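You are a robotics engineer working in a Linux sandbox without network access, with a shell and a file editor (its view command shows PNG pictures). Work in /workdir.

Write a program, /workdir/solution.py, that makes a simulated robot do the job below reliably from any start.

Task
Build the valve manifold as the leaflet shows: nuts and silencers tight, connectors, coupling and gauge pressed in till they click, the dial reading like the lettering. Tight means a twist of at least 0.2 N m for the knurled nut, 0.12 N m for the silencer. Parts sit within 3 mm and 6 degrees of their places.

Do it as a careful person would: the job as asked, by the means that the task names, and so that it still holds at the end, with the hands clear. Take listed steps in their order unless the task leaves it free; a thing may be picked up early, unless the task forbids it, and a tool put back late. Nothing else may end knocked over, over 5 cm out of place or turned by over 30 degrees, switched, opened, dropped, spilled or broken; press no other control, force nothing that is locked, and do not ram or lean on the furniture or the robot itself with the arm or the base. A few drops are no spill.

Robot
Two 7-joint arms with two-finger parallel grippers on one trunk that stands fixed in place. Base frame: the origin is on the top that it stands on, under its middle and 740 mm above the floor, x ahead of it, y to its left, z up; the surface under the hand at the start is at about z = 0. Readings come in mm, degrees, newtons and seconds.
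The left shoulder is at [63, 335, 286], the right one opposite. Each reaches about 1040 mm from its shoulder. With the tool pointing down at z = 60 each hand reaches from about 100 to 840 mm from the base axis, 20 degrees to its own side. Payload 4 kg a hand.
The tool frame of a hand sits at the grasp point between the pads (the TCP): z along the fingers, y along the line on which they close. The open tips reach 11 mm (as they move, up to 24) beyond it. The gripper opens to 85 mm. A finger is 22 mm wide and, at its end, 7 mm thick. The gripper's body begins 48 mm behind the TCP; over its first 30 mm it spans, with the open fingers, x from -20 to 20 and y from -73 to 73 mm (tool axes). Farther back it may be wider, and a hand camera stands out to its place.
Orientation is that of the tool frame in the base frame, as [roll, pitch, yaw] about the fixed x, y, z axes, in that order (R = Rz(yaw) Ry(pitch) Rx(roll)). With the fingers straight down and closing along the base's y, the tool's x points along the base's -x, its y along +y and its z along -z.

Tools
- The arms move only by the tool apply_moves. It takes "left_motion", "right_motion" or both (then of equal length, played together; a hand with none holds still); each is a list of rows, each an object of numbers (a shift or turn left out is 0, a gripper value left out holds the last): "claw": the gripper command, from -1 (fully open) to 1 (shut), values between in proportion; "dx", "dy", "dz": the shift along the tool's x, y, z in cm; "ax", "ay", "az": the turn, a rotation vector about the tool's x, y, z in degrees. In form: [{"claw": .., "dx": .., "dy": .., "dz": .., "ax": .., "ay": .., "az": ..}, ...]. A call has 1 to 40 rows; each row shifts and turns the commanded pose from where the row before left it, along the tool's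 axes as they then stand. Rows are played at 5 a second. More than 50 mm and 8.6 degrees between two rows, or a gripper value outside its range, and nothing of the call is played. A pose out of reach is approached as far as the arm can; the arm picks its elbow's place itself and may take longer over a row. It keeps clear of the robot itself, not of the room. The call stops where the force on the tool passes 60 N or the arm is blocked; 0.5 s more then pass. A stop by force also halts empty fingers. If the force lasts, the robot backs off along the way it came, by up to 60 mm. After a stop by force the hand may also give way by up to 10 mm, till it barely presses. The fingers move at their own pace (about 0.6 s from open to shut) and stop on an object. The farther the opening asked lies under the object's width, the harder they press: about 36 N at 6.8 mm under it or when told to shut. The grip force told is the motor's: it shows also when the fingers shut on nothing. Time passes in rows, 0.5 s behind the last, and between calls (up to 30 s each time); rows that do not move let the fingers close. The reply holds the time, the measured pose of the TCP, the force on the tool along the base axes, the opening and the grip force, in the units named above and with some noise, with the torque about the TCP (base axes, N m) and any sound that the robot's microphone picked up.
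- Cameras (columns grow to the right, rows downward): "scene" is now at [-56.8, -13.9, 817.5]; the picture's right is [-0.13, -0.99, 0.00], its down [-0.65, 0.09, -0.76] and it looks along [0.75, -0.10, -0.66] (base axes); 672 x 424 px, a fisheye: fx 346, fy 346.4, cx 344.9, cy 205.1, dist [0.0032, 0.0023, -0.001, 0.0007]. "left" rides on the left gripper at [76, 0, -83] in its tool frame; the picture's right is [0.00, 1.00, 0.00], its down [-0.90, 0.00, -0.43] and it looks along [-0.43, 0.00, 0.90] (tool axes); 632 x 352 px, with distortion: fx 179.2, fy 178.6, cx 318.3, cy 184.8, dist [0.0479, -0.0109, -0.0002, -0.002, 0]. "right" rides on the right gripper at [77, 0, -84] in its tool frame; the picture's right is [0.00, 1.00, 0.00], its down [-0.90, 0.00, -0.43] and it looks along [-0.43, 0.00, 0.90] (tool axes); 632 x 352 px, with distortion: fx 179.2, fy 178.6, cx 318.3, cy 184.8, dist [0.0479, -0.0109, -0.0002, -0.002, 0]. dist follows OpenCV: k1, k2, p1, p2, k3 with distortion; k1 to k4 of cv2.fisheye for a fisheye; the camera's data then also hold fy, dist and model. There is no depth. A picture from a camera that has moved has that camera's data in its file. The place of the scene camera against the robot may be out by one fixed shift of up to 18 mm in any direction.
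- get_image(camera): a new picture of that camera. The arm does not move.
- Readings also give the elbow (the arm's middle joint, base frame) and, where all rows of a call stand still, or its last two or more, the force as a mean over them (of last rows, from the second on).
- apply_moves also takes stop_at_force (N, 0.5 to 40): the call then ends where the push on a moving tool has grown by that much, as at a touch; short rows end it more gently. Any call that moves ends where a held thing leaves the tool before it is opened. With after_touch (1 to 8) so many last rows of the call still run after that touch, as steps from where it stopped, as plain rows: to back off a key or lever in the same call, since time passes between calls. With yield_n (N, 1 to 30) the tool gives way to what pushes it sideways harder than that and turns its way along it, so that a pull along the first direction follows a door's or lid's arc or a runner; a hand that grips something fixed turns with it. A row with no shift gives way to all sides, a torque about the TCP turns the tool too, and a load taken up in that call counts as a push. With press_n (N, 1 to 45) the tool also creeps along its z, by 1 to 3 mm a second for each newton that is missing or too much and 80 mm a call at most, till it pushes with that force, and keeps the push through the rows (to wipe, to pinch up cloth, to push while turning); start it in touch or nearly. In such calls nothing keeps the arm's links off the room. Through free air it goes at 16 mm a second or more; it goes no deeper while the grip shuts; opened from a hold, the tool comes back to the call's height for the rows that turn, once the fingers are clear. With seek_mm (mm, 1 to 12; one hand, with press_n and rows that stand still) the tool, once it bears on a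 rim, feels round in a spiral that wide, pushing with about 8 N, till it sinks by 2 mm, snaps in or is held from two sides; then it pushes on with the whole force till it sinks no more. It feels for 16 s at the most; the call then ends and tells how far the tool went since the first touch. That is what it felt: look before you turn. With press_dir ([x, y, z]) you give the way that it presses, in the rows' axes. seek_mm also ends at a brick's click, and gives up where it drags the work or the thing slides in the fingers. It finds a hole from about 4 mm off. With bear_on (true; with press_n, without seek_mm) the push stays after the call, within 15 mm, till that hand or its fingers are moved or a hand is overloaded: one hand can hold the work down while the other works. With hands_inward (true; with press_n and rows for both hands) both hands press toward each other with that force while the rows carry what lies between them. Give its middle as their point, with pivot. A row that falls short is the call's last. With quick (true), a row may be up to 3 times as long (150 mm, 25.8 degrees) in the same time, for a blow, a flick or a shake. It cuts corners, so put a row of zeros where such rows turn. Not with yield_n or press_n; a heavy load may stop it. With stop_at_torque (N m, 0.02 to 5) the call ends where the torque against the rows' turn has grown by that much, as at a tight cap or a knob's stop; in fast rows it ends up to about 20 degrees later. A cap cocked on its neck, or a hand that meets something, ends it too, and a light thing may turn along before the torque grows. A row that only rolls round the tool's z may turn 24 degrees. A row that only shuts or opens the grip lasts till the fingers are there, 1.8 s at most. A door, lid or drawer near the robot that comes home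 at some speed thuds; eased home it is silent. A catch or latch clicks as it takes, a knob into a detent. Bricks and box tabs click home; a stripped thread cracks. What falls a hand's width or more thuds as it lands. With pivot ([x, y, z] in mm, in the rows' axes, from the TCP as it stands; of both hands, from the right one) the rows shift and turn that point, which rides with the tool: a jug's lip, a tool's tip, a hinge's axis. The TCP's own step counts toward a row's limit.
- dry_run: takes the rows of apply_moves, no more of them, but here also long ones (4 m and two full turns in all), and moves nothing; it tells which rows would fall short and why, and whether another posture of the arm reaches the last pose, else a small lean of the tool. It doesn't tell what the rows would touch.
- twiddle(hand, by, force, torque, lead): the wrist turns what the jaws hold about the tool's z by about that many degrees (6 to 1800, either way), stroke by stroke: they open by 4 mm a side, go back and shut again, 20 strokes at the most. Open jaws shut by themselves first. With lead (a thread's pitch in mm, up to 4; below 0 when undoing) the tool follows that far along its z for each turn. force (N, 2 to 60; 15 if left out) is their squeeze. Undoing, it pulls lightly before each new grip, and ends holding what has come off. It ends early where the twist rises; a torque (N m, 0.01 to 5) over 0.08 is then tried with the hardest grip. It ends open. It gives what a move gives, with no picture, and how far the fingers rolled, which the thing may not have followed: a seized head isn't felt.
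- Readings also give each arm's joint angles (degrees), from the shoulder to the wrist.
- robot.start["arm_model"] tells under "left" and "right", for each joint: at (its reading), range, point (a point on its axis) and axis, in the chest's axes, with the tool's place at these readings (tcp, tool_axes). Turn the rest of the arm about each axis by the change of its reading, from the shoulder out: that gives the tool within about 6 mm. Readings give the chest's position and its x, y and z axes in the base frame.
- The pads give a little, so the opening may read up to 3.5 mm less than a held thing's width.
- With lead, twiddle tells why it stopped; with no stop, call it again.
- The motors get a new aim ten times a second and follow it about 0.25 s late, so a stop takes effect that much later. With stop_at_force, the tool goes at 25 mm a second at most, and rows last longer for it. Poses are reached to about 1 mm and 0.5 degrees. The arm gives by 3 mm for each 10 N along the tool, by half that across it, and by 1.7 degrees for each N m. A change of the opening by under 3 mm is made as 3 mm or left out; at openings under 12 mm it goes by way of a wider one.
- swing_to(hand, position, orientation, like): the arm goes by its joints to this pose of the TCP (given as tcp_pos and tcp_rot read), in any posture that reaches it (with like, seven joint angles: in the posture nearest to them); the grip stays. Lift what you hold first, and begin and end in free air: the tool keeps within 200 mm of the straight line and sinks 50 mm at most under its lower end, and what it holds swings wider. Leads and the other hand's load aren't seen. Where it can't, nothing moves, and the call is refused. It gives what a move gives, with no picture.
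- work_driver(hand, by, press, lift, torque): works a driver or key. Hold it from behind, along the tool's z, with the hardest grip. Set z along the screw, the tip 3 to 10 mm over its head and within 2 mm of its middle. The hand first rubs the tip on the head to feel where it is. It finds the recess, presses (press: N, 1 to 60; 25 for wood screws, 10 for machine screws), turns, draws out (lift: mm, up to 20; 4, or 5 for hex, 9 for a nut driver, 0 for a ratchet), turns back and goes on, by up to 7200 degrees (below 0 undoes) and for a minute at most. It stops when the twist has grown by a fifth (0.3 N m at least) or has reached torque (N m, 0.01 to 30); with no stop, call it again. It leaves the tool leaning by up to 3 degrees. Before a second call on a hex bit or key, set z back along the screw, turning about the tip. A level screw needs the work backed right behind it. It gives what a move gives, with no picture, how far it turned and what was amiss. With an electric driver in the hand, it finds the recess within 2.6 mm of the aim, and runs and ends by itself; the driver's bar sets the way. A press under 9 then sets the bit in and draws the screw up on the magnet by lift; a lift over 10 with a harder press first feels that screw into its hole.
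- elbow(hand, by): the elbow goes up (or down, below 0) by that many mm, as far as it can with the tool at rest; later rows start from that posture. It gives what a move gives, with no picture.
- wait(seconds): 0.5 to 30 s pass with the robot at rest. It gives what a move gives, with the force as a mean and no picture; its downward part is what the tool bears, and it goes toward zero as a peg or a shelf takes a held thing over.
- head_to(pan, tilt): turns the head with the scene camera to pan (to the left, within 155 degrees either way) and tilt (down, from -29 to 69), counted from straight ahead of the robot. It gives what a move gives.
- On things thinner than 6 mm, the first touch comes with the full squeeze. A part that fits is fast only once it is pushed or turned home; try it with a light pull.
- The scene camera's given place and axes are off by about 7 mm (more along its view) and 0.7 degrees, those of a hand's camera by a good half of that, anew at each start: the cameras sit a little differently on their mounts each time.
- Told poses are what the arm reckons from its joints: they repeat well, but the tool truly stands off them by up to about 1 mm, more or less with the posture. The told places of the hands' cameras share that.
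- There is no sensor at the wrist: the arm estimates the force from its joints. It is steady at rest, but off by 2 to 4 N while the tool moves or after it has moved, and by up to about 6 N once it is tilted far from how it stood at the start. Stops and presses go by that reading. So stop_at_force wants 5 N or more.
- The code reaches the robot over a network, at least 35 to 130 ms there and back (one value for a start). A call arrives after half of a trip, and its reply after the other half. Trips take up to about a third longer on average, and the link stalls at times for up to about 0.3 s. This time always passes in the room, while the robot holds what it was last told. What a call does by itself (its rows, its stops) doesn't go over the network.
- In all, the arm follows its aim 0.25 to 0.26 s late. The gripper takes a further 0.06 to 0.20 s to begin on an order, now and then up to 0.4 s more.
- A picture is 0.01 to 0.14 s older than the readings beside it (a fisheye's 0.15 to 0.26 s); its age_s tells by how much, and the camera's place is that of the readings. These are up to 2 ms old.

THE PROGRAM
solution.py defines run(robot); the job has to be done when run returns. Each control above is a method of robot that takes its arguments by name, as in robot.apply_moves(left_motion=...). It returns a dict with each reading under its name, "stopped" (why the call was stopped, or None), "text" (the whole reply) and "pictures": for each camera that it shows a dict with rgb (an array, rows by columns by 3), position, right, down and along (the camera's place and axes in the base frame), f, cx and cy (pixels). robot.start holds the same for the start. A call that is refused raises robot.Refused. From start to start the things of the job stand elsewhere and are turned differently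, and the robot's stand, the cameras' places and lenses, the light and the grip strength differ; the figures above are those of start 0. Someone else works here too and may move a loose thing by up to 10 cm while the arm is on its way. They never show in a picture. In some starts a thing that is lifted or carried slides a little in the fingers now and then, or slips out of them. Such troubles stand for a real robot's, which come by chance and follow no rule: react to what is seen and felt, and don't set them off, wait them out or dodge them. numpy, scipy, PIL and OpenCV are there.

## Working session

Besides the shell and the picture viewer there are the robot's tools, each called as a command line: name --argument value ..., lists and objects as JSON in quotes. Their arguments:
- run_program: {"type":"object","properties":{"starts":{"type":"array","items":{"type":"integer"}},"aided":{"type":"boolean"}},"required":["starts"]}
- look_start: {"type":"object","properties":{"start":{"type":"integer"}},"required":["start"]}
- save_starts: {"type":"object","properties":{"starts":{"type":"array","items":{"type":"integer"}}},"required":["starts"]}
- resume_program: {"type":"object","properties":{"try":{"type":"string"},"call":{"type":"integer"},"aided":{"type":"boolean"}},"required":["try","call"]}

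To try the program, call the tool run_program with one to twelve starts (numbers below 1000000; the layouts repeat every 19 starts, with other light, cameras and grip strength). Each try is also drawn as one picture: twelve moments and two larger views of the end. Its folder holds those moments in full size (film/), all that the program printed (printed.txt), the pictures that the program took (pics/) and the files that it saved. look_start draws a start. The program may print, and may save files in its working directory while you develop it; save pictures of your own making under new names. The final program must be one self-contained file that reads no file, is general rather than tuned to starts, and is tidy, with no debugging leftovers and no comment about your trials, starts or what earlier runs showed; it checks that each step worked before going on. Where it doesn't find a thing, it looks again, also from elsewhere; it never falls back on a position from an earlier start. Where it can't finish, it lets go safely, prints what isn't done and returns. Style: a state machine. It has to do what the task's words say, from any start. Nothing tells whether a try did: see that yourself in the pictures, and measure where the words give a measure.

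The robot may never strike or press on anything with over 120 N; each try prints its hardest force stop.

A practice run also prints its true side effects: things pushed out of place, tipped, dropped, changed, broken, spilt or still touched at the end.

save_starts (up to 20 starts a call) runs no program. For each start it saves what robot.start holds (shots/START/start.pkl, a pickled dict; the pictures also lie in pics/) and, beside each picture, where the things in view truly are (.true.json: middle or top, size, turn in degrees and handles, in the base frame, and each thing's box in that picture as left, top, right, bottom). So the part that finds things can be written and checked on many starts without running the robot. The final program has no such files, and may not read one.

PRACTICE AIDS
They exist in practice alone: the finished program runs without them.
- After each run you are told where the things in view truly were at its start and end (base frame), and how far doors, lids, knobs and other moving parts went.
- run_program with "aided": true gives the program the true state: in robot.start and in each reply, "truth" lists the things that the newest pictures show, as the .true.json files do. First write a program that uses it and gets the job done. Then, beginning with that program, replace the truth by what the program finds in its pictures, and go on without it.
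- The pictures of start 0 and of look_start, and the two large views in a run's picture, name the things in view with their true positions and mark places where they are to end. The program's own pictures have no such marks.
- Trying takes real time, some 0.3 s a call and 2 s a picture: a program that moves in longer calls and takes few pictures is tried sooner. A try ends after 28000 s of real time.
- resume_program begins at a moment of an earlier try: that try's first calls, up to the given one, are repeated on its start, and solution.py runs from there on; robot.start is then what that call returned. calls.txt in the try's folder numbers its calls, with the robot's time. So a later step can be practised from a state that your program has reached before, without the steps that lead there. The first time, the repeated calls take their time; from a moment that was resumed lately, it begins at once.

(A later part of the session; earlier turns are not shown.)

View /workdir/tmp/m.png

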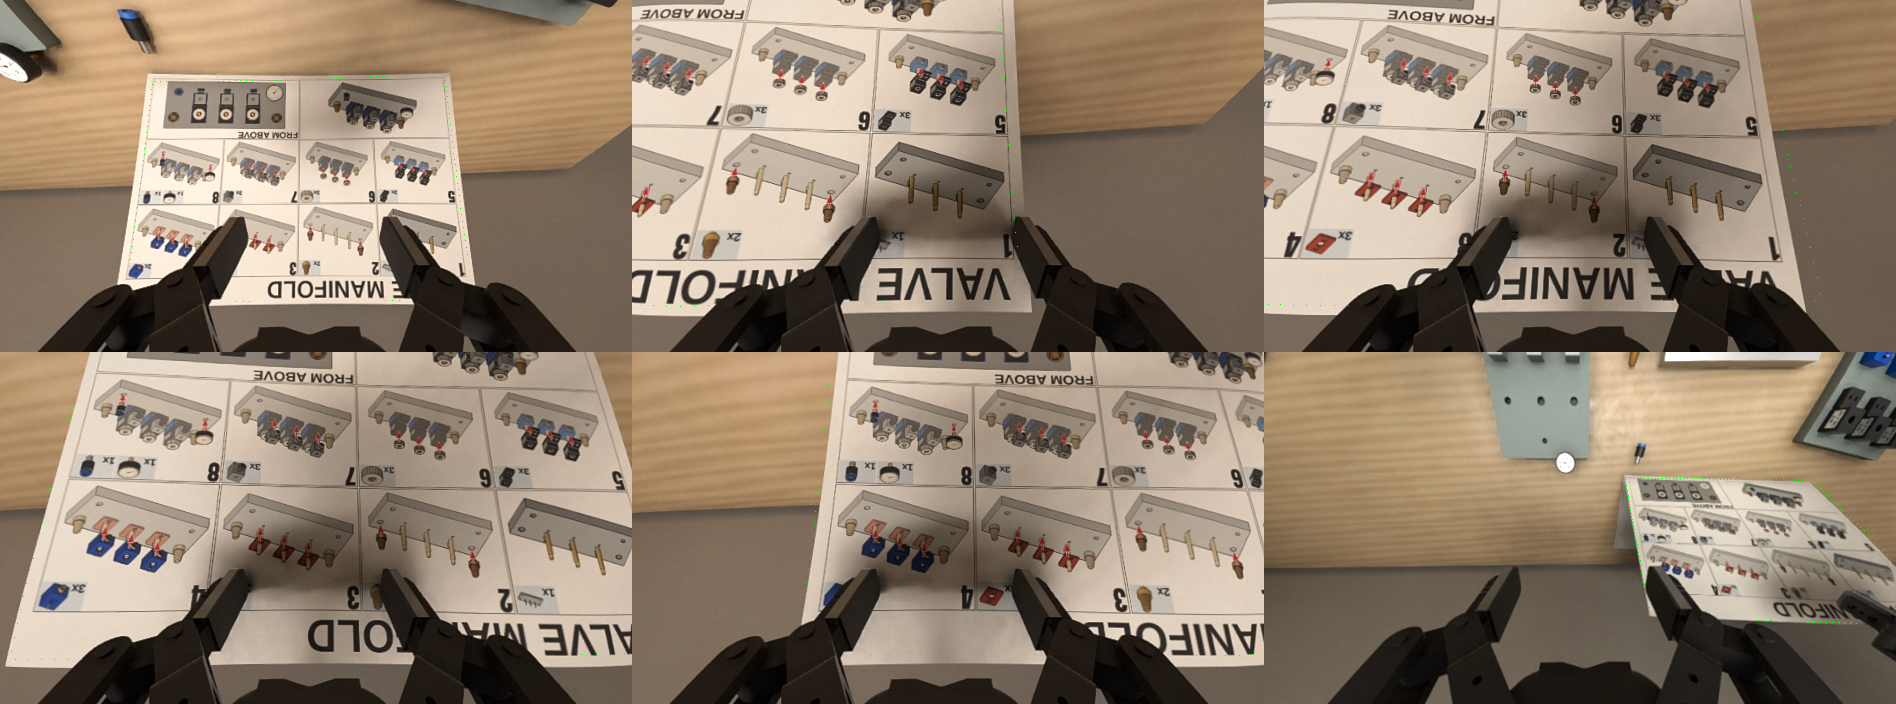

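```bash
cd /workdir && ls -la src tmp | head -80 && wc -l src/*.py
```

```text
src:
total 132
drwxr-xr-x 2 agent agent  4096 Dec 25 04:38 .
drwxr-xr-x 8 agent agent  4096 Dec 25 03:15 ..
-rw-r--r-- 1 agent agent 11218 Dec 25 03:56 a_geometry.py
-rw-r--r-- 1 agent agent  2976 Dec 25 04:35 b_models.py
-rw-r--r-- 1 agent agent 10238 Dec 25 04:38 c_vision.py
-rw-r--r-- 1 agent agent   753 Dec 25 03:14 cam.py
-rw-r--r-- 1 agent agent  6121 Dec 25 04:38 d_arms.py
-rw-r--r-- 1 agent agent  2043 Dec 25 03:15 e1.py
-rw-r--r-- 1 agent agent  4750 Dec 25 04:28 e10.py
-rw-r--r-- 1 agent agent  2978 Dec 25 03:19 e2.py
-rw-r--r-- 1 agent agent  1526 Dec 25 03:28 e3.py
-rw-r--r-- 1 agent agent  1090 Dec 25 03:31 e4.py
-rw-r--r-- 1 agent agent  1193 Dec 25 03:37 e5.py
-rw-r--r-- 1 agent agent   896 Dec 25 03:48 e6.py
-rw-r--r-- 1 agent agent  4990 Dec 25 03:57 e7.py
-rw-r--r-- 1 agent agent  4613 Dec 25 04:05 e8.py
-rw-r--r-- 1 agent agent  5536 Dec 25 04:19 e9.py
-rw-r--r-- 1 agent agent  3071 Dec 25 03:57 e_rig.py
-rw-r--r-- 1 agent agent  6550 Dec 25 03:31 explib.py
-rw-r--r-- 1 agent agent  7302 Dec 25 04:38 f_search.py
-rw-r--r-- 1 agent agent   433 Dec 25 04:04 x16.py
-rw-r--r-- 1 agent agent  1644 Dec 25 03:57 xlib.py

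tmp:
total 3484
drwxr-xr-x 2 agent agent    4096 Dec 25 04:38 .
drwxr-xr-x 8 agent agent    4096 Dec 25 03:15 ..
-rw-r--r-- 1 agent agent    1435 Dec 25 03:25 c1.py
-rw-r--r-- 1 agent agent     935 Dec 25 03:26 c2.py
-rw-r--r-- 1 agent agent    3792 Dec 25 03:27 c3.py
-rw-r--r-- 1 agent agent     436 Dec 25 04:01 c4.py
-rw-r--r-- 1 agent agent    1205 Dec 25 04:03 c5.py
-rw-r--r-- 1 agent agent    4684 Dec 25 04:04 c6.py
-rw-r--r-- 1 agent agent     683 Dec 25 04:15 c7.py
-rw-r--r-- 1 agent agent    9251 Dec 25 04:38 dev.py
-rw-r--r-- 1 agent agent     819 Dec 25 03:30 g1.py
-rw-r--r-- 1 agent agent    1130 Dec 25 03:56 g2.py
-rw-r--r-- 1 agent agent     845 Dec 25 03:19 k1.py
-rw-r--r-- 1 agent agent    1850 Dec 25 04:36 k2.py
-rw-r--r-- 1 agent agent     745 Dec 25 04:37 k3.py
-rw-r--r-- 1 agent agent 1877879 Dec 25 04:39 m.png
-rw-r--r-- 1 agent agent     625 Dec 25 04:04 m004.pkl
-rw-r--r-- 1 agent agent 1571402 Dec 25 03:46 m2.png
-rw-r--r-- 1 agent agent     644 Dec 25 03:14 mont.py
-rw-r--r-- 1 agent agent     425 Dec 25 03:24 o1.py
-rw-r--r-- 1 agent agent     429 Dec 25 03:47 o2.py
-rw-r--r-- 1 agent agent     237 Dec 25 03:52 o3.py
-rw-r--r-- 1 agent agent    1272 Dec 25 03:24 ortho.py
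-rw-r--r-- 1 agent agent     673 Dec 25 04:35 s1.py
-rw-r--r-- 1 agent agent     815 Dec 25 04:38 s2.py
-rw-r--r-- 1 agent agent    1020 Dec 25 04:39 s3.py
-rw-r--r-- 1 agent agent    1058 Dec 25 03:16 showshots.py
  279 src/a_geometry.py
   50 src/b_models.py
  211 src/c_vision.py
   17 src/cam.py
  133 src/d_arms.py
   36 src/e1.py
   62 src/e10.py
   43 src/e2.py
   28 src/e3.py
   20 src/e4.py
   21 src/e5.py
   15 src/e6.py
   60 src/e7.py
   58 src/e8.py
   67 src/e9.py
   79 src/e_rig.py
  120 src/explib.py
  128 src/f_search.py
    2 src/x16.py
   27 src/xlib.py
 1456 total
```

```bash
cd /workdir && cat src/a_geometry.py src/b_models.py
```

```text
import functools
import itertools
import math

import cv2
import numpy as np
from scipy.spatial.transform import Rotation

# ---------------------------------------------------------------------------
# Poses: 4 x 4 matrices, millimetres and degrees
# ---------------------------------------------------------------------------

UP = np.array([0., 0., 1.])
ARMS = ('left', 'right')


def vec(*v):
    return np.array(v, float)


def unit(v):
    return v / (np.linalg.norm(v, axis=-1, keepdims=True) + 1e-12)


def pose(p=(0, 0, 0), R=None):
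    T = np.eye(4)
    T[:3, 3] = p
    if R is not None:
        T[:3, :3] = R
    return T


def shift(x=0., y=0., z=0.):
    return pose((x, y, z))


def turn(axis, degrees):
    """Rotation about the axis 0, 1 or 2."""
    c, s = math.cos(math.radians(degrees)), math.sin(math.radians(degrees))
    i, j = (axis + 1) % 3, (axis + 2) % 3
    T = np.eye(4)
    T[i, i], T[i, j], T[j, i], T[j, j] = c, -s, s, c
    return T


def flat_pose(x, y, yaw, z=0.):
    return shift(x, y, z) @ turn(2, yaw)


def inverse(T):
    return pose(-T[:3, :3].T @ T[:3, 3], T[:3, :3].T)


def carry(T, points):
    return np.asarray(points, float) @ T[:3, :3].T + T[:3, 3]


def rotation(rotvec):
    return cv2.Rodrigues(np.radians(np.asarray(rotvec, float)))[0]


def rotvec(R):
    return Rotation.from_matrix(R).as_rotvec(degrees=True)


def nudged(T, delta):
    """T shifted and turned in its own axes by the six numbers of delta."""
    return T @ pose(delta[:3], rotation(delta[3:]))


def offset(A, B):
    """The six numbers that nudge A into B."""
    D = inverse(A) @ B
    return np.r_[D[:3, 3], rotvec(D[:3, :3])]


def moved(T, by):
    return shift(*by) @ T


def heading(T):
    return math.degrees(math.atan2(T[1, 0], T[0, 0]))


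def angle_between(a, b):
    return math.degrees(math.acos(float(np.clip(unit(a) @ unit(b), -1, 1))))


def wrap(degrees):
    return (degrees + 180.) % 360. - 180.


def gap(A, B):
    """Distance and angle between two poses."""
    d = offset(A, B)
    return float(np.linalg.norm(d[:3])), float(np.linalg.norm(d[3:]))


def blend(A, B, t):
    R = A[:3, :3] @ rotation(t * rotvec(A[:3, :3].T @ B[:3, :3]))
    return pose(A[:3, 3] + t * (B[:3, 3] - A[:3, 3]), R)


def aligning(a, b):
    """The shortest rotation that takes direction a to direction b."""
    axis = np.cross(a, b)
    if np.linalg.norm(axis) < 1e-9:
        axis = np.cross(a, vec(1, 0, 0) if abs(a[0]) < .9 else vec(0, 1, 0))
    return rotation(unit(axis) * angle_between(a, b))


# ---------------------------------------------------------------------------
# Shapes: unions of convex solids, with round marks on their faces
# ---------------------------------------------------------------------------

class Solid:
    """A convex solid lofted through rings of equally many points."""

    def __init__(self, rings, colour, frame=None):
        rings = np.array(rings, float)
        if frame is not None:
            rings = carry(frame, rings)
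        self.colour, self.rings = colour, rings
        self.corners = rings.reshape(-1, 3)
        self.middle = self.corners.mean(0)
        self.radius = np.linalg.norm(self.corners - self.middle, axis=1).max()
        after = np.roll(rings, -1, 1)
        sides = unit(np.cross(after[:-1] - rings[:-1] + after[1:] - rings[1:], rings[1:] - rings[:-1]))
        top = unit(np.cross(rings[-1] - rings[-1].mean(0), after[-1] - rings[-1].mean(0)).sum(0))
        n = rings.shape[1]
        self.bands = np.concatenate([np.tile(-top, (1, n, 1)), sides, np.tile(top, (1, n, 1))])
        self.normals = np.concatenate([sides.reshape(-1, 3), [-top, top]])
        self.levels = (self.corners @ self.normals.T).max(0)

    def edges(self):
        """Both ends of every edge and the normals of the two faces that meet in it."""
        rings, bands = self.rings, self.bands
        round_edges = rings, np.roll(rings, -1, 1), bands[:-1], bands[1:]
        long_edges = rings[:-1], rings[1:], np.roll(bands[1:-1], 1, 1), bands[1:-1]
        return [np.concatenate([a.reshape(-1, 3), b.reshape(-1, 3)]) for a, b in zip(round_edges, long_edges)]

    def surface(self, spacing):
        """Points spread over the faces, with their normals and areas."""
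        rings = np.concatenate([self.rings[:1] * 0 + self.rings[0].mean(0), self.rings,
                                self.rings[:1] * 0 + self.rings[-1].mean(0)])
        after = np.roll(rings, -1, 1)
        samples = []
        for a, b, c, d, normal in zip(*(v.reshape(-1, 3) for v in (rings[:-1], after[:-1], rings[1:], after[1:],
                                                                   self.bands))):
            wide, long = np.linalg.norm([b - a, d - c], axis=1), np.linalg.norm(c + d - a - b) / 2
            rows = max(round(long / spacing), 1)
            for v in (np.arange(rows) + .5) / rows:
                width = wide[0] + v * (wide[1] - wide[0])
                count = max(round(width / spacing), 1)
                u = (np.arange(count)[:, None] + .5) / count
                points = (1 - v) * (a + u * (b - a)) + v * (c + u * (d - c))
                samples.append(np.c_[points, np.tile(np.r_[normal, width * long / rows / count], (count, 1))])
        return thinned(np.concatenate(samples), spacing)

    def distance(self, points):
        """Signed distance; somewhat too small off the edges."""
        return (points @ self.normals.T - self.levels).max(-1)

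    def entry(self, origin, rays):
        """Multiples of the rays at which they enter the solid (inf for a miss)."""
        slope = rays @ self.normals.T
        slope[np.abs(slope) < 1e-9] = 1e-9
        t = (self.levels - self.normals @ origin) / slope
        near = np.where(slope < 0, t, -np.inf).max(1)
        far = np.where(slope > 0, t, np.inf).min(1)
        return np.where((near < far) & (far > 0), near, np.inf)


def thinned(samples, spacing):
    """Merges surface samples that lie close together and face the same way."""
    cells = np.c_[np.floor(samples[:, :3] / spacing + .37), np.round(samples[:, 3:6] * 1.4)]
    _, group = np.unique(cells, axis=0, return_inverse=True)
    area = samples[:, 6] + 1e-6
    sums = np.stack([np.bincount(group.ravel(), samples[:, k] * area) for k in range(6)], 1)
    total = np.bincount(group.ravel(), area)
    return np.c_[sums[:, :3] / total[:, None], unit(sums[:, 3:]), total]


def block(x, y, z, colour, corner=0., bevel=0., frame=None):
    """A box over the ranges x, y and z, with rounded upright edges and bevelled ends."""
    def ring(height, inset):
        r = max(corner - inset, .05) if corner else 0.
        points = []
        for k, (sx, sy) in enumerate(((1, 1), (-1, 1), (-1, -1), (1, -1))):
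            cx, cy = x[sx > 0] - sx * (r + inset), y[sy > 0] - sy * (r + inset)
            for a in np.radians(90 * k + (np.linspace(0, 90, 4) if corner else vec(45))):
                points.append((cx + r * math.cos(a), cy + r * math.sin(a), height))
        return points
    steps = [(z[0], 0.), (z[1], 0.)]
    if bevel:
        steps = [(z[0], bevel), (z[0] + bevel, 0.), (z[1] - bevel, 0.), (z[1], bevel)]
    return Solid([ring(*step) for step in steps], colour, frame)


def turned(profile, colour, frame=None, sides=20):
    """A solid of revolution about z through (height, radius) pairs."""
    a = np.arange(sides) * 2 * np.pi / sides
    grow = 2 / (1 + math.cos(math.pi / sides))
    return Solid([np.c_[grow * r * np.cos(a), grow * r * np.sin(a), np.full(sides, z)] for z, r in profile],
                 colour, frame)


def prism(outline, x, colour, frame=None):
    """The convex hull of points in the y-z plane, drawn out over the range x."""
    hull = cv2.convexHull(np.array(outline, np.float32))[:, 0]
    return Solid([np.c_[np.full(len(hull), end), hull] for end in x], colour, frame)


class Mark:
    """A hole or a spot: a disc about the z axis of a frame."""

    def __init__(self, frame, radius, colour):
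        self.frame, self.radius, self.colour = frame, radius, colour

    def edges(self):
        a = np.arange(16) * np.pi / 8
        ring = carry(self.frame, np.c_[np.cos(a), np.sin(a), 0 * a] * self.radius * 1.02)
        normal = np.tile(self.frame[:3, 2], (16, 1))
        return [ring, np.roll(ring, -1, 0), normal, normal]


class Shape:
    """Solids and marks, with samples of their edges and surfaces."""

    def __init__(self, solids, marks=(), spacing=2.5):
        self.solids, self.marks = list(solids), list(marks)
        self.corners = np.concatenate([s.corners for s in self.solids])
        self.low, self.high = self.corners.min(0), self.corners.max(0)
        self.middle = (self.low + self.high) / 2
        self.radius = np.linalg.norm(self.corners - self.middle, axis=1).max()
        samples = []
        for index, piece in enumerate(self.solids + self.marks):
            a, b, first, second = piece.edges()
            length = np.linalg.norm(b - a, axis=1)
            count = np.maximum(np.round(length / spacing), 1).astype(int)
            k = np.repeat(np.arange(len(a)), count)
            t = np.concatenate([(np.arange(c) + .5) / c for c in count])[:, None]
            weight = np.minimum(length / count / spacing, 1.)[k]
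            samples.append(np.c_[a[k] + t * (b - a)[k], unit(b - a)[k], first[k], second[k], weight,
                                 np.full(len(k), index)])
        samples = np.concatenate(samples)
        samples = samples[samples[:, 12] > .2]
        self.points, self.tangents, self.first, self.second = np.split(samples[:, :12], 4, axis=1)
        self.weights, self.piece = samples[:, 12], samples[:, 13].astype(int)
        self.is_mark = self.piece >= len(self.solids)
        self.is_crease = (self.first * self.second).sum(1) < .5
        self.spacing = spacing

    def skin(self):
        """Points of the outer surface with their normals, areas and colours."""
        samples = [solid.surface(1.4 * self.spacing) for solid in self.solids]
        colours = np.concatenate([[s.colour] * len(points) for s, points in zip(self.solids, samples)]).astype('U8')
        samples = np.concatenate(samples)
        outside = self.distance(samples[:, :3] + .6 * samples[:, 3:6]) > 0
        samples, colours = samples[outside], colours[outside]
        for mark in self.marks:
            local = carry(inverse(mark.frame), samples[:, :3])
            colours[(np.hypot(local[:, 0], local[:, 1]) < mark.radius) & (np.abs(local[:, 2]) < .5)] = mark.colour
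        return samples[:, :3], samples[:, 3:6], samples[:, 6], colours

    def distance(self, points):
        return np.min([s.distance(points) for s in self.solids], axis=0)

    def entry(self, origin, rays):
        """Nearest entry of each ray and the index of the solid that it meets."""
        t = np.full((len(self.solids), len(rays)), np.inf)
        directions = unit(rays)
        for i, solid in enumerate(self.solids):
            to_middle = solid.middle - origin
            near = np.flatnonzero(to_middle @ to_middle - (directions @ to_middle) ** 2 < solid.radius ** 2)
            if len(near):
                t[i, near] = solid.entry(origin, rays[near])
        return t.min(0), t.argmin(0)


# ---------------------------------------------------------------------------
# The things of the job. Every frame has z up and its front toward -y.
# ---------------------------------------------------------------------------

PLATE_TOP, TRAY_TOP, STUD_TOP = 28., 22., 96.5
STUDS = (-58., 0., 58.)
COLUMNS = (-61., 0., 61.)
FORWARD = turn(0, 90)
FLIPPED = turn(0, 180)


def hole(x, y, z, diameter, colour='black'):
    return Mark(shift(x, y, z), diameter / 2, colour)


def rod(low, high, radius, colour, frame=None, sides=20):
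    return turned([(low, radius), (high, radius)], colour, frame, sides)


PLATE = Shape([block((-130, 130), (-55, 55), (0, PLATE_TOP), 'metal', corner=1)]
              + [rod(PLATE_TOP, 86, 4.7, 'brass', shift(x, 22), 12) for x in STUDS]
              + [rod(86, STUD_TOP, 3.9, 'brass', shift(x, 22), 12) for x in STUDS]
              + [rod(PLATE_TOP, 39.5, 2.2, 'metal', shift(x, 35), 8) for x in STUDS],
              [hole(x, 30, PLATE_TOP, 14) for x in (-110.7, 110.7)] + [hole(x, 9, PLATE_TOP, 4.8) for x in STUDS]
              + [hole(-105, -30, PLATE_TOP, 9.8), hole(105, -30, PLATE_TOP, 11.7)], spacing=3.5)
TRAY = Shape([block((-90, 90), (-130, 130), (0, TRAY_TOP), 'tray', corner=1)], spacing=6)

SEAL = Shape([block((-16, 16), (-21, 21), (0, 4), 'red', corner=3)],
             [Mark(side @ shift(0, y, 2), d / 2, 'none') for side in (shift(z=2), shift(z=2) @ FLIPPED)
              for y, d in ((0, 11.2), (-13, 6), (13, 6))], spacing=2)
BODY = Shape([block((-16, 16), (-21, 21), (0, 22), 'blue', corner=1),
              rod(22, 28.5, 2, 'metal', shift(0, 13), 8), rod(21, 31, 5, 'brass', shift(z=11.3) @ FORWARD, 12)],
             [hole(0, 0, 22, 12.4), Mark(FLIPPED, 6, 'black')], spacing=2)
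COIL = Shape([block((-15, 15), (-18, 20), (0, 31.6), 'black', corner=3),
              block((-15, 15), (-50, -18), (0, 12), 'black', corner=1)],
             [hole(0, 0, 31.6, 10.6), hole(-6, -36, 12, 5), hole(6, -36, 12, 5)], spacing=2)
NUT = Shape([rod(0, 13, 12.8, 'metal')], [hole(0, 0, 13, 9.7), Mark(FLIPPED, 4.8, 'black')], spacing=2)
CONNECTOR = Shape([block((-12, 12), (-12, 12), (0, 26), 'grey', corner=1.5, bevel=.8),
                   rod(12, 16, 5.5, 'black', shift(z=14) @ FORWARD, 12),
                   rod(16, 25.6, 7.4, 'black', shift(z=14) @ FORWARD, 12),
                   rod(26, 27, 3, 'brass', sides=12)]
                  + [rod(-9, 0, 2, 'brass', shift(x), 8) for x in (-6, 6)], spacing=2)
SILENCER = Shape([rod(0, 10.7, 11.3, 'brass'), turned([(10.7, 9.8), (35.6, 5.5)], 'bronze'), rod(-8, 0, 5, 'brass')],
                 spacing=2)
COUPLING = Shape([rod(0, 20, 9, 'black'), rod(20, 24, 8.4, 'blue'), rod(-13, 0, 4.6, 'metal', sides=12)],
                 [hole(0, 0, 24, 8)], spacing=2)
GAUGE = Shape([turned([(6.5, 19.3), (24, 20), (25.5, 19.3)], 'black', sides=28), rod(0, 6.5, 7, 'brass', sides=12),
               rod(-14, 0, 4, 'brass', sides=12)], [hole(0, 0, 25.5, 36, 'white')], spacing=2)
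```

```bash
cd /workdir && cat src/c_vision.py src/d_arms.py
```

```text
# ---------------------------------------------------------------------------
# Pictures and the fitting of shapes to their edges
# ---------------------------------------------------------------------------

class View:
    """One picture with its camera; mount holds the corrections of the cameras' told poses."""

    def __init__(self, camera, picture, mounts, tools, widths, limbs):
        self.camera, self.mounts, self.tools, self.widths, self.limbs = camera, mounts, tools, widths, limbs
        self.rgb = np.asarray(picture['rgb'])
        self.rows, self.columns = self.rgb.shape[:2]
        u, _, v = np.linalg.svd(np.c_[picture['right'], picture['down'], picture['along']])
        self.told = pose(picture['position'], u @ v)
        self.focal = vec(picture['f'], picture.get('fy', picture['f']))
        self.centre = vec(picture['cx'], picture['cy'])
        self.dist = np.zeros(5)
        self.dist[:len(picture.get('dist', []))] = picture.get('dist', [])
        self.fisheye = picture.get('model') == 'fisheye'
        self.cache = {}

    @property
    def pose(self):
        return self.told @ self.mounts[self.camera]

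    @property
    def eye(self):
        return self.pose[:3, 3]

    @property
    def tones(self):
        """The picture on a scale that keeps edges between dark faces."""
        if 'tones' not in self.cache:
            self.cache['tones'] = cv2.GaussianBlur(np.sqrt(self.rgb.astype(np.float32) + 8), (0, 0), .6)
        return self.cache['tones']

    def lens(self, Q):
        """Pixels of points given in the camera's own axes."""
        depth = np.maximum(Q[..., 2], 1e-3)
        x, y = Q[..., 0] / depth, Q[..., 1] / depth
        r2 = x * x + y * y
        if self.fisheye:
            r = np.sqrt(r2) + 1e-9
            a = np.arctan(r)
            s = a * np.polyval(np.r_[self.dist[3::-1], 1.], a * a) / r
            return np.stack([x * s, y * s], -1) * self.focal + self.centre
        k1, k2, p1, p2, k3 = self.dist
        r2 = np.minimum(r2, 4.5)
        s = 1 + r2 * (k1 + r2 * (k2 + r2 * k3))
        xy = [x * s + 2 * p1 * x * y + p2 * (r2 + 2 * x * x), y * s + p1 * (r2 + 2 * y * y) + 2 * p2 * x * y]
        return np.stack(xy, -1) * self.focal + self.centre

    def project(self, points):
        return self.lens(carry(inverse(self.pose), points))

    def rays(self, pixels):
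        K = np.array([[self.focal[0], 0, self.centre[0]], [0, self.focal[1], self.centre[1]], [0, 0, 1]])
        pixels = np.asarray(pixels, float).reshape(-1, 1, 2)
        if self.fisheye:
            xy = cv2.fisheye.undistortPoints(pixels, K, self.dist[:4])
        else:
            xy = cv2.undistortPoints(pixels, K, self.dist)
        return unit(np.c_[xy.reshape(-1, 2), np.ones(len(pixels))]) @ self.pose[:3, :3].T

    def on_level(self, pixels, z):
        rays = self.rays(pixels)
        return self.eye + rays * ((z - self.eye[2]) / np.minimum(rays[:, 2:], -1e-3))

    def within(self, pixels, margin=3):
        return ((pixels > margin) & (pixels < vec(self.columns, self.rows) - 1 - margin)).all(-1)

    def hands(self):
        """The two grippers as they stood for this picture."""
        return [(hand_shape(round(self.widths[arm])), self.tools[arm]) for arm in ARMS]


def sample(image, pixels):
    """Bilinear samples of an image at an array of pixels."""
    flat = np.asarray(pixels, np.float32).reshape(-1, 2)
    padded = np.resize(flat, ((len(flat) // 512 + 1) * 512, 2)) if len(flat) else np.zeros((512, 2), np.float32)
    values = cv2.remap(image, padded.reshape(-1, 512, 2), None, cv2.INTER_LINEAR, borderMode=cv2.BORDER_REPLICATE)
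    return values.reshape(len(padded), -1)[:len(flat)].reshape(np.shape(pixels)[:-1] + image.shape[2:])


def hidden(eye, points, bodies, slack=1.):
    """Which of the points lie behind one of the (shape, pose) bodies."""
    result = np.zeros(len(points), bool)
    if not len(points):
        return result
    reach = np.linalg.norm(points - eye, axis=1)
    directions = (points - eye) / reach[:, None]
    for shape, T in bodies:
        to_middle = carry(T, shape.middle) - eye
        along = np.clip(directions @ to_middle, 0, reach)
        near = np.linalg.norm(directions * along[:, None] - to_middle, axis=1) < shape.radius
        near = np.flatnonzero(near & ~result)
        if len(near):
            t, _ = shape.entry(carry(inverse(T), eye), directions[near] @ T[:3, :3])
            result[near] = (t > 0) & (t < reach[near] - slack)
    return result


def visible_edges(view, shape, T, others):
    """Indices of the shape's edge samples that the view shows, and which of them are outlines."""
    eye = carry(inverse(T), view.eye)
    to_eye = unit(eye - shape.points)
    first, second = (shape.first * to_eye).sum(1), (shape.second * to_eye).sum(1)
    outline = (first > 0) != (second > 0)
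    crease = shape.is_crease & (first > 0) & (second > 0)
    keep = np.where(shape.is_mark, first > .25, outline | crease)
    keep &= np.abs((shape.tangents * to_eye).sum(1)) < .95
    index = np.flatnonzero(keep)
    points = carry(T, shape.points[index])
    inside = view.within(view.project(points)) & (points[:, 2] > -1.5)
    index, points = index[inside], points[inside]
    lifted = points + (.25 * (shape.first + shape.second)[index]) @ T[:3, :3].T
    shown = ~hidden(view.eye, lifted, [(shape, T)] + list(others), .5)
    return index[shown], outline[index[shown]]


def find_edges(view, pixels, normals, reach):
    """Offsets along the normals to the likeliest edges of the picture, with their strengths."""
    steps = np.arange(-reach - 1.5, reach + 1.6, .5)
    along = normals[:, ::-1] * vec(1, -1)
    line = pixels[:, None] + steps[None, :, None] * normals[:, None]
    profile = sum(sample(view.tones, line + k * along[:, None]) for k in (-1, 0, 1)) / 3
    slope = np.linalg.norm(profile[:, 2:] - profile[:, :-2], axis=2)
    left, middle, right = slope[:, :-2], slope[:, 1:-1], slope[:, 2:]
    places = steps[2:-2]
    peak = (middle >= left) & (middle > right) & (middle > .22)
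    merit = np.where(peak, np.sqrt(middle) * np.exp(-.5 * (places / (.8 * reach)) ** 2), 0)
    rows, best = np.arange(len(pixels)), merit.argmax(1)
    a, b, c = left[rows, best], middle[rows, best], right[rows, best]
    fine = np.clip(.25 * (a - c) / np.minimum(a - 2 * b + c, -1e-6), -.3, .3)
    return places[best] + fine, np.where(merit[rows, best] > 0, b, 0.)


class Fit:
    """A shape whose pose is sought, in the room or (with a holder) in that hand's tool frame."""

    def __init__(self, shape, T, sigma, holder=None):
        self.shape, self.pose, self.prior, self.holder = shape, T, T, holder
        self.sigma = np.asarray(sigma, float)
        self.match = self.seen = 0.
        self.spread = self.sigma

    def in_room(self, view):
        return view.tools[self.holder] @ self.pose if self.holder else self.pose


def edge_equations(view, fit, index, reach):
    """Residuals in pixels, weights, and derivatives by the shape's pose and by the camera's."""
    shape = fit.shape
    M = inverse(view.pose) @ fit.in_room(view)
    P = shape.points[index]
    Q = carry(M, P)
    pixels = view.lens(Q)
    J = np.stack([(view.lens(Q + .01 * e) - pixels) / .01 for e in np.eye(3)], -1)
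    tangents = np.einsum('nij,nj->ni', J, shape.tangents[index] @ M[:3, :3].T)
    normals = unit(tangents[:, ::-1] * vec(1, -1))
    residual, strength = find_edges(view, pixels, normals, reach)
    by_q = np.einsum('ni,nij->nj', normals, J)
    by_p = by_q @ M[:3, :3]
    by_shape = np.c_[by_p, np.radians(np.cross(P, by_p))]
    by_camera = -np.c_[by_q, np.radians(np.cross(Q, by_q))]
    length = shape.weights[index] * np.minimum(np.linalg.norm(tangents, axis=1), 1.5)
    return residual, length, np.minimum(strength, 1.), by_shape, by_camera


def refine(fits, views, others=(), reaches=(5, 3, 2, 1.5, 1.5), cameras=None):
    """Draws the shapes' edges onto those of the pictures; cameras = {name: sigma} are calibrated along."""
    cameras = cameras or {}
    names = list(cameras)
    size = 6 * (len(fits) + len(names))
    shown = {}
    for step, reach in enumerate(reaches):
        H, g = np.zeros((size, size)), np.zeros(size)
        for i, fit in enumerate(fits):
            matched = total = 0.
            for k, view in enumerate(views):
                if step % 2 == 0:
                    rest = [(f.shape, f.in_room(view)) for f in fits if f is not fit]
                    rest += list(others) + view.hands()
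                    shown[i, k] = visible_edges(view, fit.shape, fit.in_room(view), rest)
                index, outline = shown[i, k]
                if len(index) < 4:
                    continue
                r, length, strength, by_shape, by_camera = edge_equations(view, fit, index, reach)
                length = length * np.where(outline | fit.shape.is_mark[index], 1., .4)
                w = length * strength / (1 + (r / (.35 * reach)) ** 2) ** 2
                matched += (length * (strength > 0) * (np.abs(r) < 1.)).sum()
                total += length.sum()
                slots, J = np.arange(6 * i, 6 * i + 6), by_shape
                if view.camera in cameras:
                    first = 6 * (len(fits) + names.index(view.camera))
                    slots, J = np.r_[slots, first:first + 6], np.c_[by_shape, by_camera]
                H[np.ix_(slots, slots)] += J.T @ (J * w[:, None])
                g[slots] += J.T @ (w * r)
            fit.seen, fit.match = total, matched / max(total, 1e-6)
        pulls = [(offset(f.pose, f.prior), f.sigma) for f in fits]
        pulls += [(offset(views[0].mounts[n], np.eye(4)), np.asarray(cameras[n], float)) for n in names]
        stiffness = np.concatenate([1 / sigma ** 2 for _, sigma in pulls])
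        covariance = np.linalg.inv(H + np.diag(stiffness))
        delta = covariance @ (g + stiffness * np.concatenate([pull for pull, _ in pulls]))
        for i, fit in enumerate(fits):
            fit.pose = nudged(fit.pose, delta[6 * i:6 * i + 6])
            fit.spread = np.sqrt(np.diag(covariance))[6 * i:6 * i + 6]
        for i, name in enumerate(names, len(fits)):
            views[0].mounts[name] = nudged(views[0].mounts[name], delta[6 * i:6 * i + 6])
    return fits


# ---------------------------------------------------------------------------
# The robot's own build: gripper, joints, and the parts that stand still
# ---------------------------------------------------------------------------

UPPER_ARM, FOREARM, WRIST = 420.8, 314.4, 309.5
SHOULDERS = {'left': vec(60, 330, 286), 'right': vec(60, -330, 286)}
SENSES = {'left': vec(-1, 1, 1, 1, 1, 1, 1), 'right': vec(1, 1, -1, 1, -1, 1, -1)}
JOINT_LOW, JOINT_HIGH = vec(-175, -126, -175, 2, -175, -117, -175), vec(175, 126, 175, 145, 175, 117, 175)
CAMERA = vec(76, 0, -83)
PAD_HALF, PAD_LENGTH, FULL_OPENING = 11., 38., 85.
HALF_TURN = np.diag([-1., -1., 1.])


def tip_reach(width):
    """How far the fingertips stand beyond the TCP at this opening."""
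    return 11 + .94 * (math.sqrt(57.15 ** 2 - (min(width, FULL_OPENING) / 2 - 4.9) ** 2) - 43.04)


def finger_solids(width):
    tip, y = tip_reach(width), width / 2
    solids = []
    for side in (np.eye(4), turn(2, 180)):
        knuckle = [(y, tip - 38), (y + 14, tip - 37), (y + 31, tip - 44), (y + 32, tip - 52),
                   (62 + y / 7, -64 - y / 2.3), (56 + y / 7, -72 - y / 2.3), (8, -86), (8, -72)]
        solids += [block((-PAD_HALF, PAD_HALF), (y, y + 7), (tip - PAD_LENGTH, tip), 'hand', frame=side),
                   prism([(y + 7, tip - 5), (y + 13.5, tip - 9), (y + 13.5, tip - 40), (y + 7, tip - 40)],
                         (-10, 10), 'hand', side),
                   prism(knuckle, (-15, 15), 'hand', side)]
    return solids + [prism([(-20, -48), (20, -48), (40, -80), (-40, -80)], (-20, 20), 'hand')]


@functools.lru_cache(maxsize=None)
def hand_shape(width):
    return Shape(finger_solids(width), spacing=4)


@functools.lru_cache(maxsize=None)
def finger_points(width):
    """Points over the fingers, their links and the palm."""
    shape = hand_shape(width)
    return np.concatenate([shape.corners, shape.points, shape.skin[0]])


def balls(radius, *centres):
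    return [(*centre, radius) for centre in centres]


HAND_BALLS = np.array(
    balls(22, *[(0, y, -82) for y in (-22, 0, 22)])
    + balls(41, *[(0, 0, z) for z in range(-118, -260, -22)])
    + balls(13, *[(-45, y, z) for y in (-8, 8) for z in (-91, -109)])
    + balls(13, *[(x, y, z) for x, z in ((72, -91), (88, -98), (80, -106), (64, -102)) for y in (-6, 6)])
    + balls(10, (52, 0, -110), (42, 0, -116))
    + balls(21, *[(x, y, -151) for x in (46, 68) for y in (-25, 0, 25)])
    + balls(50, (0, 0, -280)) + balls(66, (0, 0, -WRIST)), float)


@functools.lru_cache(maxsize=None)
def finger_balls(width):
    """A few balls that hold the fingers, for paths through free air."""
    tip, y = tip_reach(width), width / 2
    return np.array([ball for s in (-1, 1) for ball in
                     balls(14, (0, s * (y + 6), tip - 9), (0, s * (y + 6), tip - 27))
                     + balls(21, (0, s * (y + 16), tip - 49), (0, s * 50, -76))] + balls(26, (0, 0, -68)), float)


TRUNK = Shape([rod(0, 25, 52, 'robot'), block((-40, 76), (-27, 27), (60, 108), 'robot'), rod(0, 100, 36, 'robot'),
               Solid([[(x + dx, y, z) for x, y in ((25, 25), (-25, 25), (-25, -25), (25, -25))]
                      for dx, z in ((-15, 100), (-85, 850))], 'robot')]
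              + [rod(0, 340, 52, 'robot', shift(*SHOULDERS[arm][:2]), 12) for arm in ARMS], spacing=20)


def joint_turn(axis, degrees):
    return turn(axis, degrees)[:3, :3]


def forward(arm, joints):
    """Elbow, wrist and tool pose at these joint angles."""
    a = SENSES[arm] * joints
    R = joint_turn(2, a[0]) @ joint_turn(1, a[1])
    elbow = SHOULDERS[arm] + UPPER_ARM * R[:, 2]
    R = R @ joint_turn(2, a[2]) @ joint_turn(1, a[3])
    wrist = elbow + FOREARM * R[:, 2]
    R = R @ joint_turn(2, a[4]) @ joint_turn(1, a[5]) @ joint_turn(2, a[6]) @ HALF_TURN
    return elbow, wrist, pose(wrist + WRIST * R[:, 2], R)


def stretch(arm, T):
    """Distance from the shoulder to the wrist."""
    return float(np.linalg.norm(T[:3, 3] - WRIST * T[:3, 2] - SHOULDERS[arm]))


def joints_for(arm, T, swivel=0., slack=1.5):
    """Joint angles for a tool pose with the elbow up and swivelled sideways, or None."""
    reach = T[:3, 3] - WRIST * T[:3, 2] - SHOULDERS[arm]
    length = math.sqrt(reach @ reach)
    if not 200 < length < UPPER_ARM + FOREARM - 8 or math.hypot(*reach[:2]) < 80:
        return None
    line = reach / length
    along = (UPPER_ARM ** 2 - FOREARM ** 2 + length ** 2) / (2 * length)
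    upward = unit(UP - line[2] * line)
    sideways = unit(vec(-line[1], line[0], 0))
    elbow = along * line + math.sqrt(UPPER_ARM ** 2 - along ** 2) * (
        math.cos(math.radians(swivel)) * upward + math.sin(math.radians(swivel)) * sideways)
    sign = 1. if elbow[:2] @ line[:2] >= 0 else -1.
    a = np.zeros(7)
    a[0] = math.degrees(math.atan2(sign * elbow[1], sign * elbow[0]))
    a[1] = sign * math.degrees(math.acos(min(elbow[2] / UPPER_ARM, 1.)))
    R = joint_turn(2, a[0]) @ joint_turn(1, a[1])
    x, y, z = (reach - elbow) @ R / FOREARM
    a[2], a[3] = math.degrees(math.atan2(y, x)), math.degrees(math.acos(min(z, 1.)))
    M = (R @ joint_turn(2, a[2]) @ joint_turn(1, a[3])).T @ T[:3, :3] @ HALF_TURN
    a[4:] = np.degrees([math.atan2(M[1, 2], M[0, 2]), math.acos(min(M[2, 2], 1.)), math.atan2(M[2, 1], -M[2, 0])])
    if abs(a[4]) > 110:
        a[4:] = wrap(a[4] + 180), -a[5], wrap(a[6] + 180)
    joints = SENSES[arm] * a
    return joints if (joints > JOINT_LOW + slack).all() and (joints < JOINT_HIGH - slack).all() else None


def link_balls(arm, joints):
    """Balls that hold the upper arm and the forearm."""
    elbow, wrist, _ = forward(arm, joints)
    upper = SHOULDERS[arm] + np.linspace(.35, 1, 6)[:, None] * (elbow - SHOULDERS[arm])
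    lower = elbow + np.linspace(.15, .85, 5)[:, None] * (wrist - elbow)
    return np.r_[np.c_[upper, np.full(6, 64.)], np.c_[lower, np.full(5, 56.)]]


def hand_balls(T, width=None):
    """Balls that hold a hand at this pose; with an opening, its fingers too."""
    local = HAND_BALLS if width is None else np.r_[HAND_BALLS, finger_balls(round(width))]
    return np.c_[carry(T, local[:, :3]), local[:, 3]]
```

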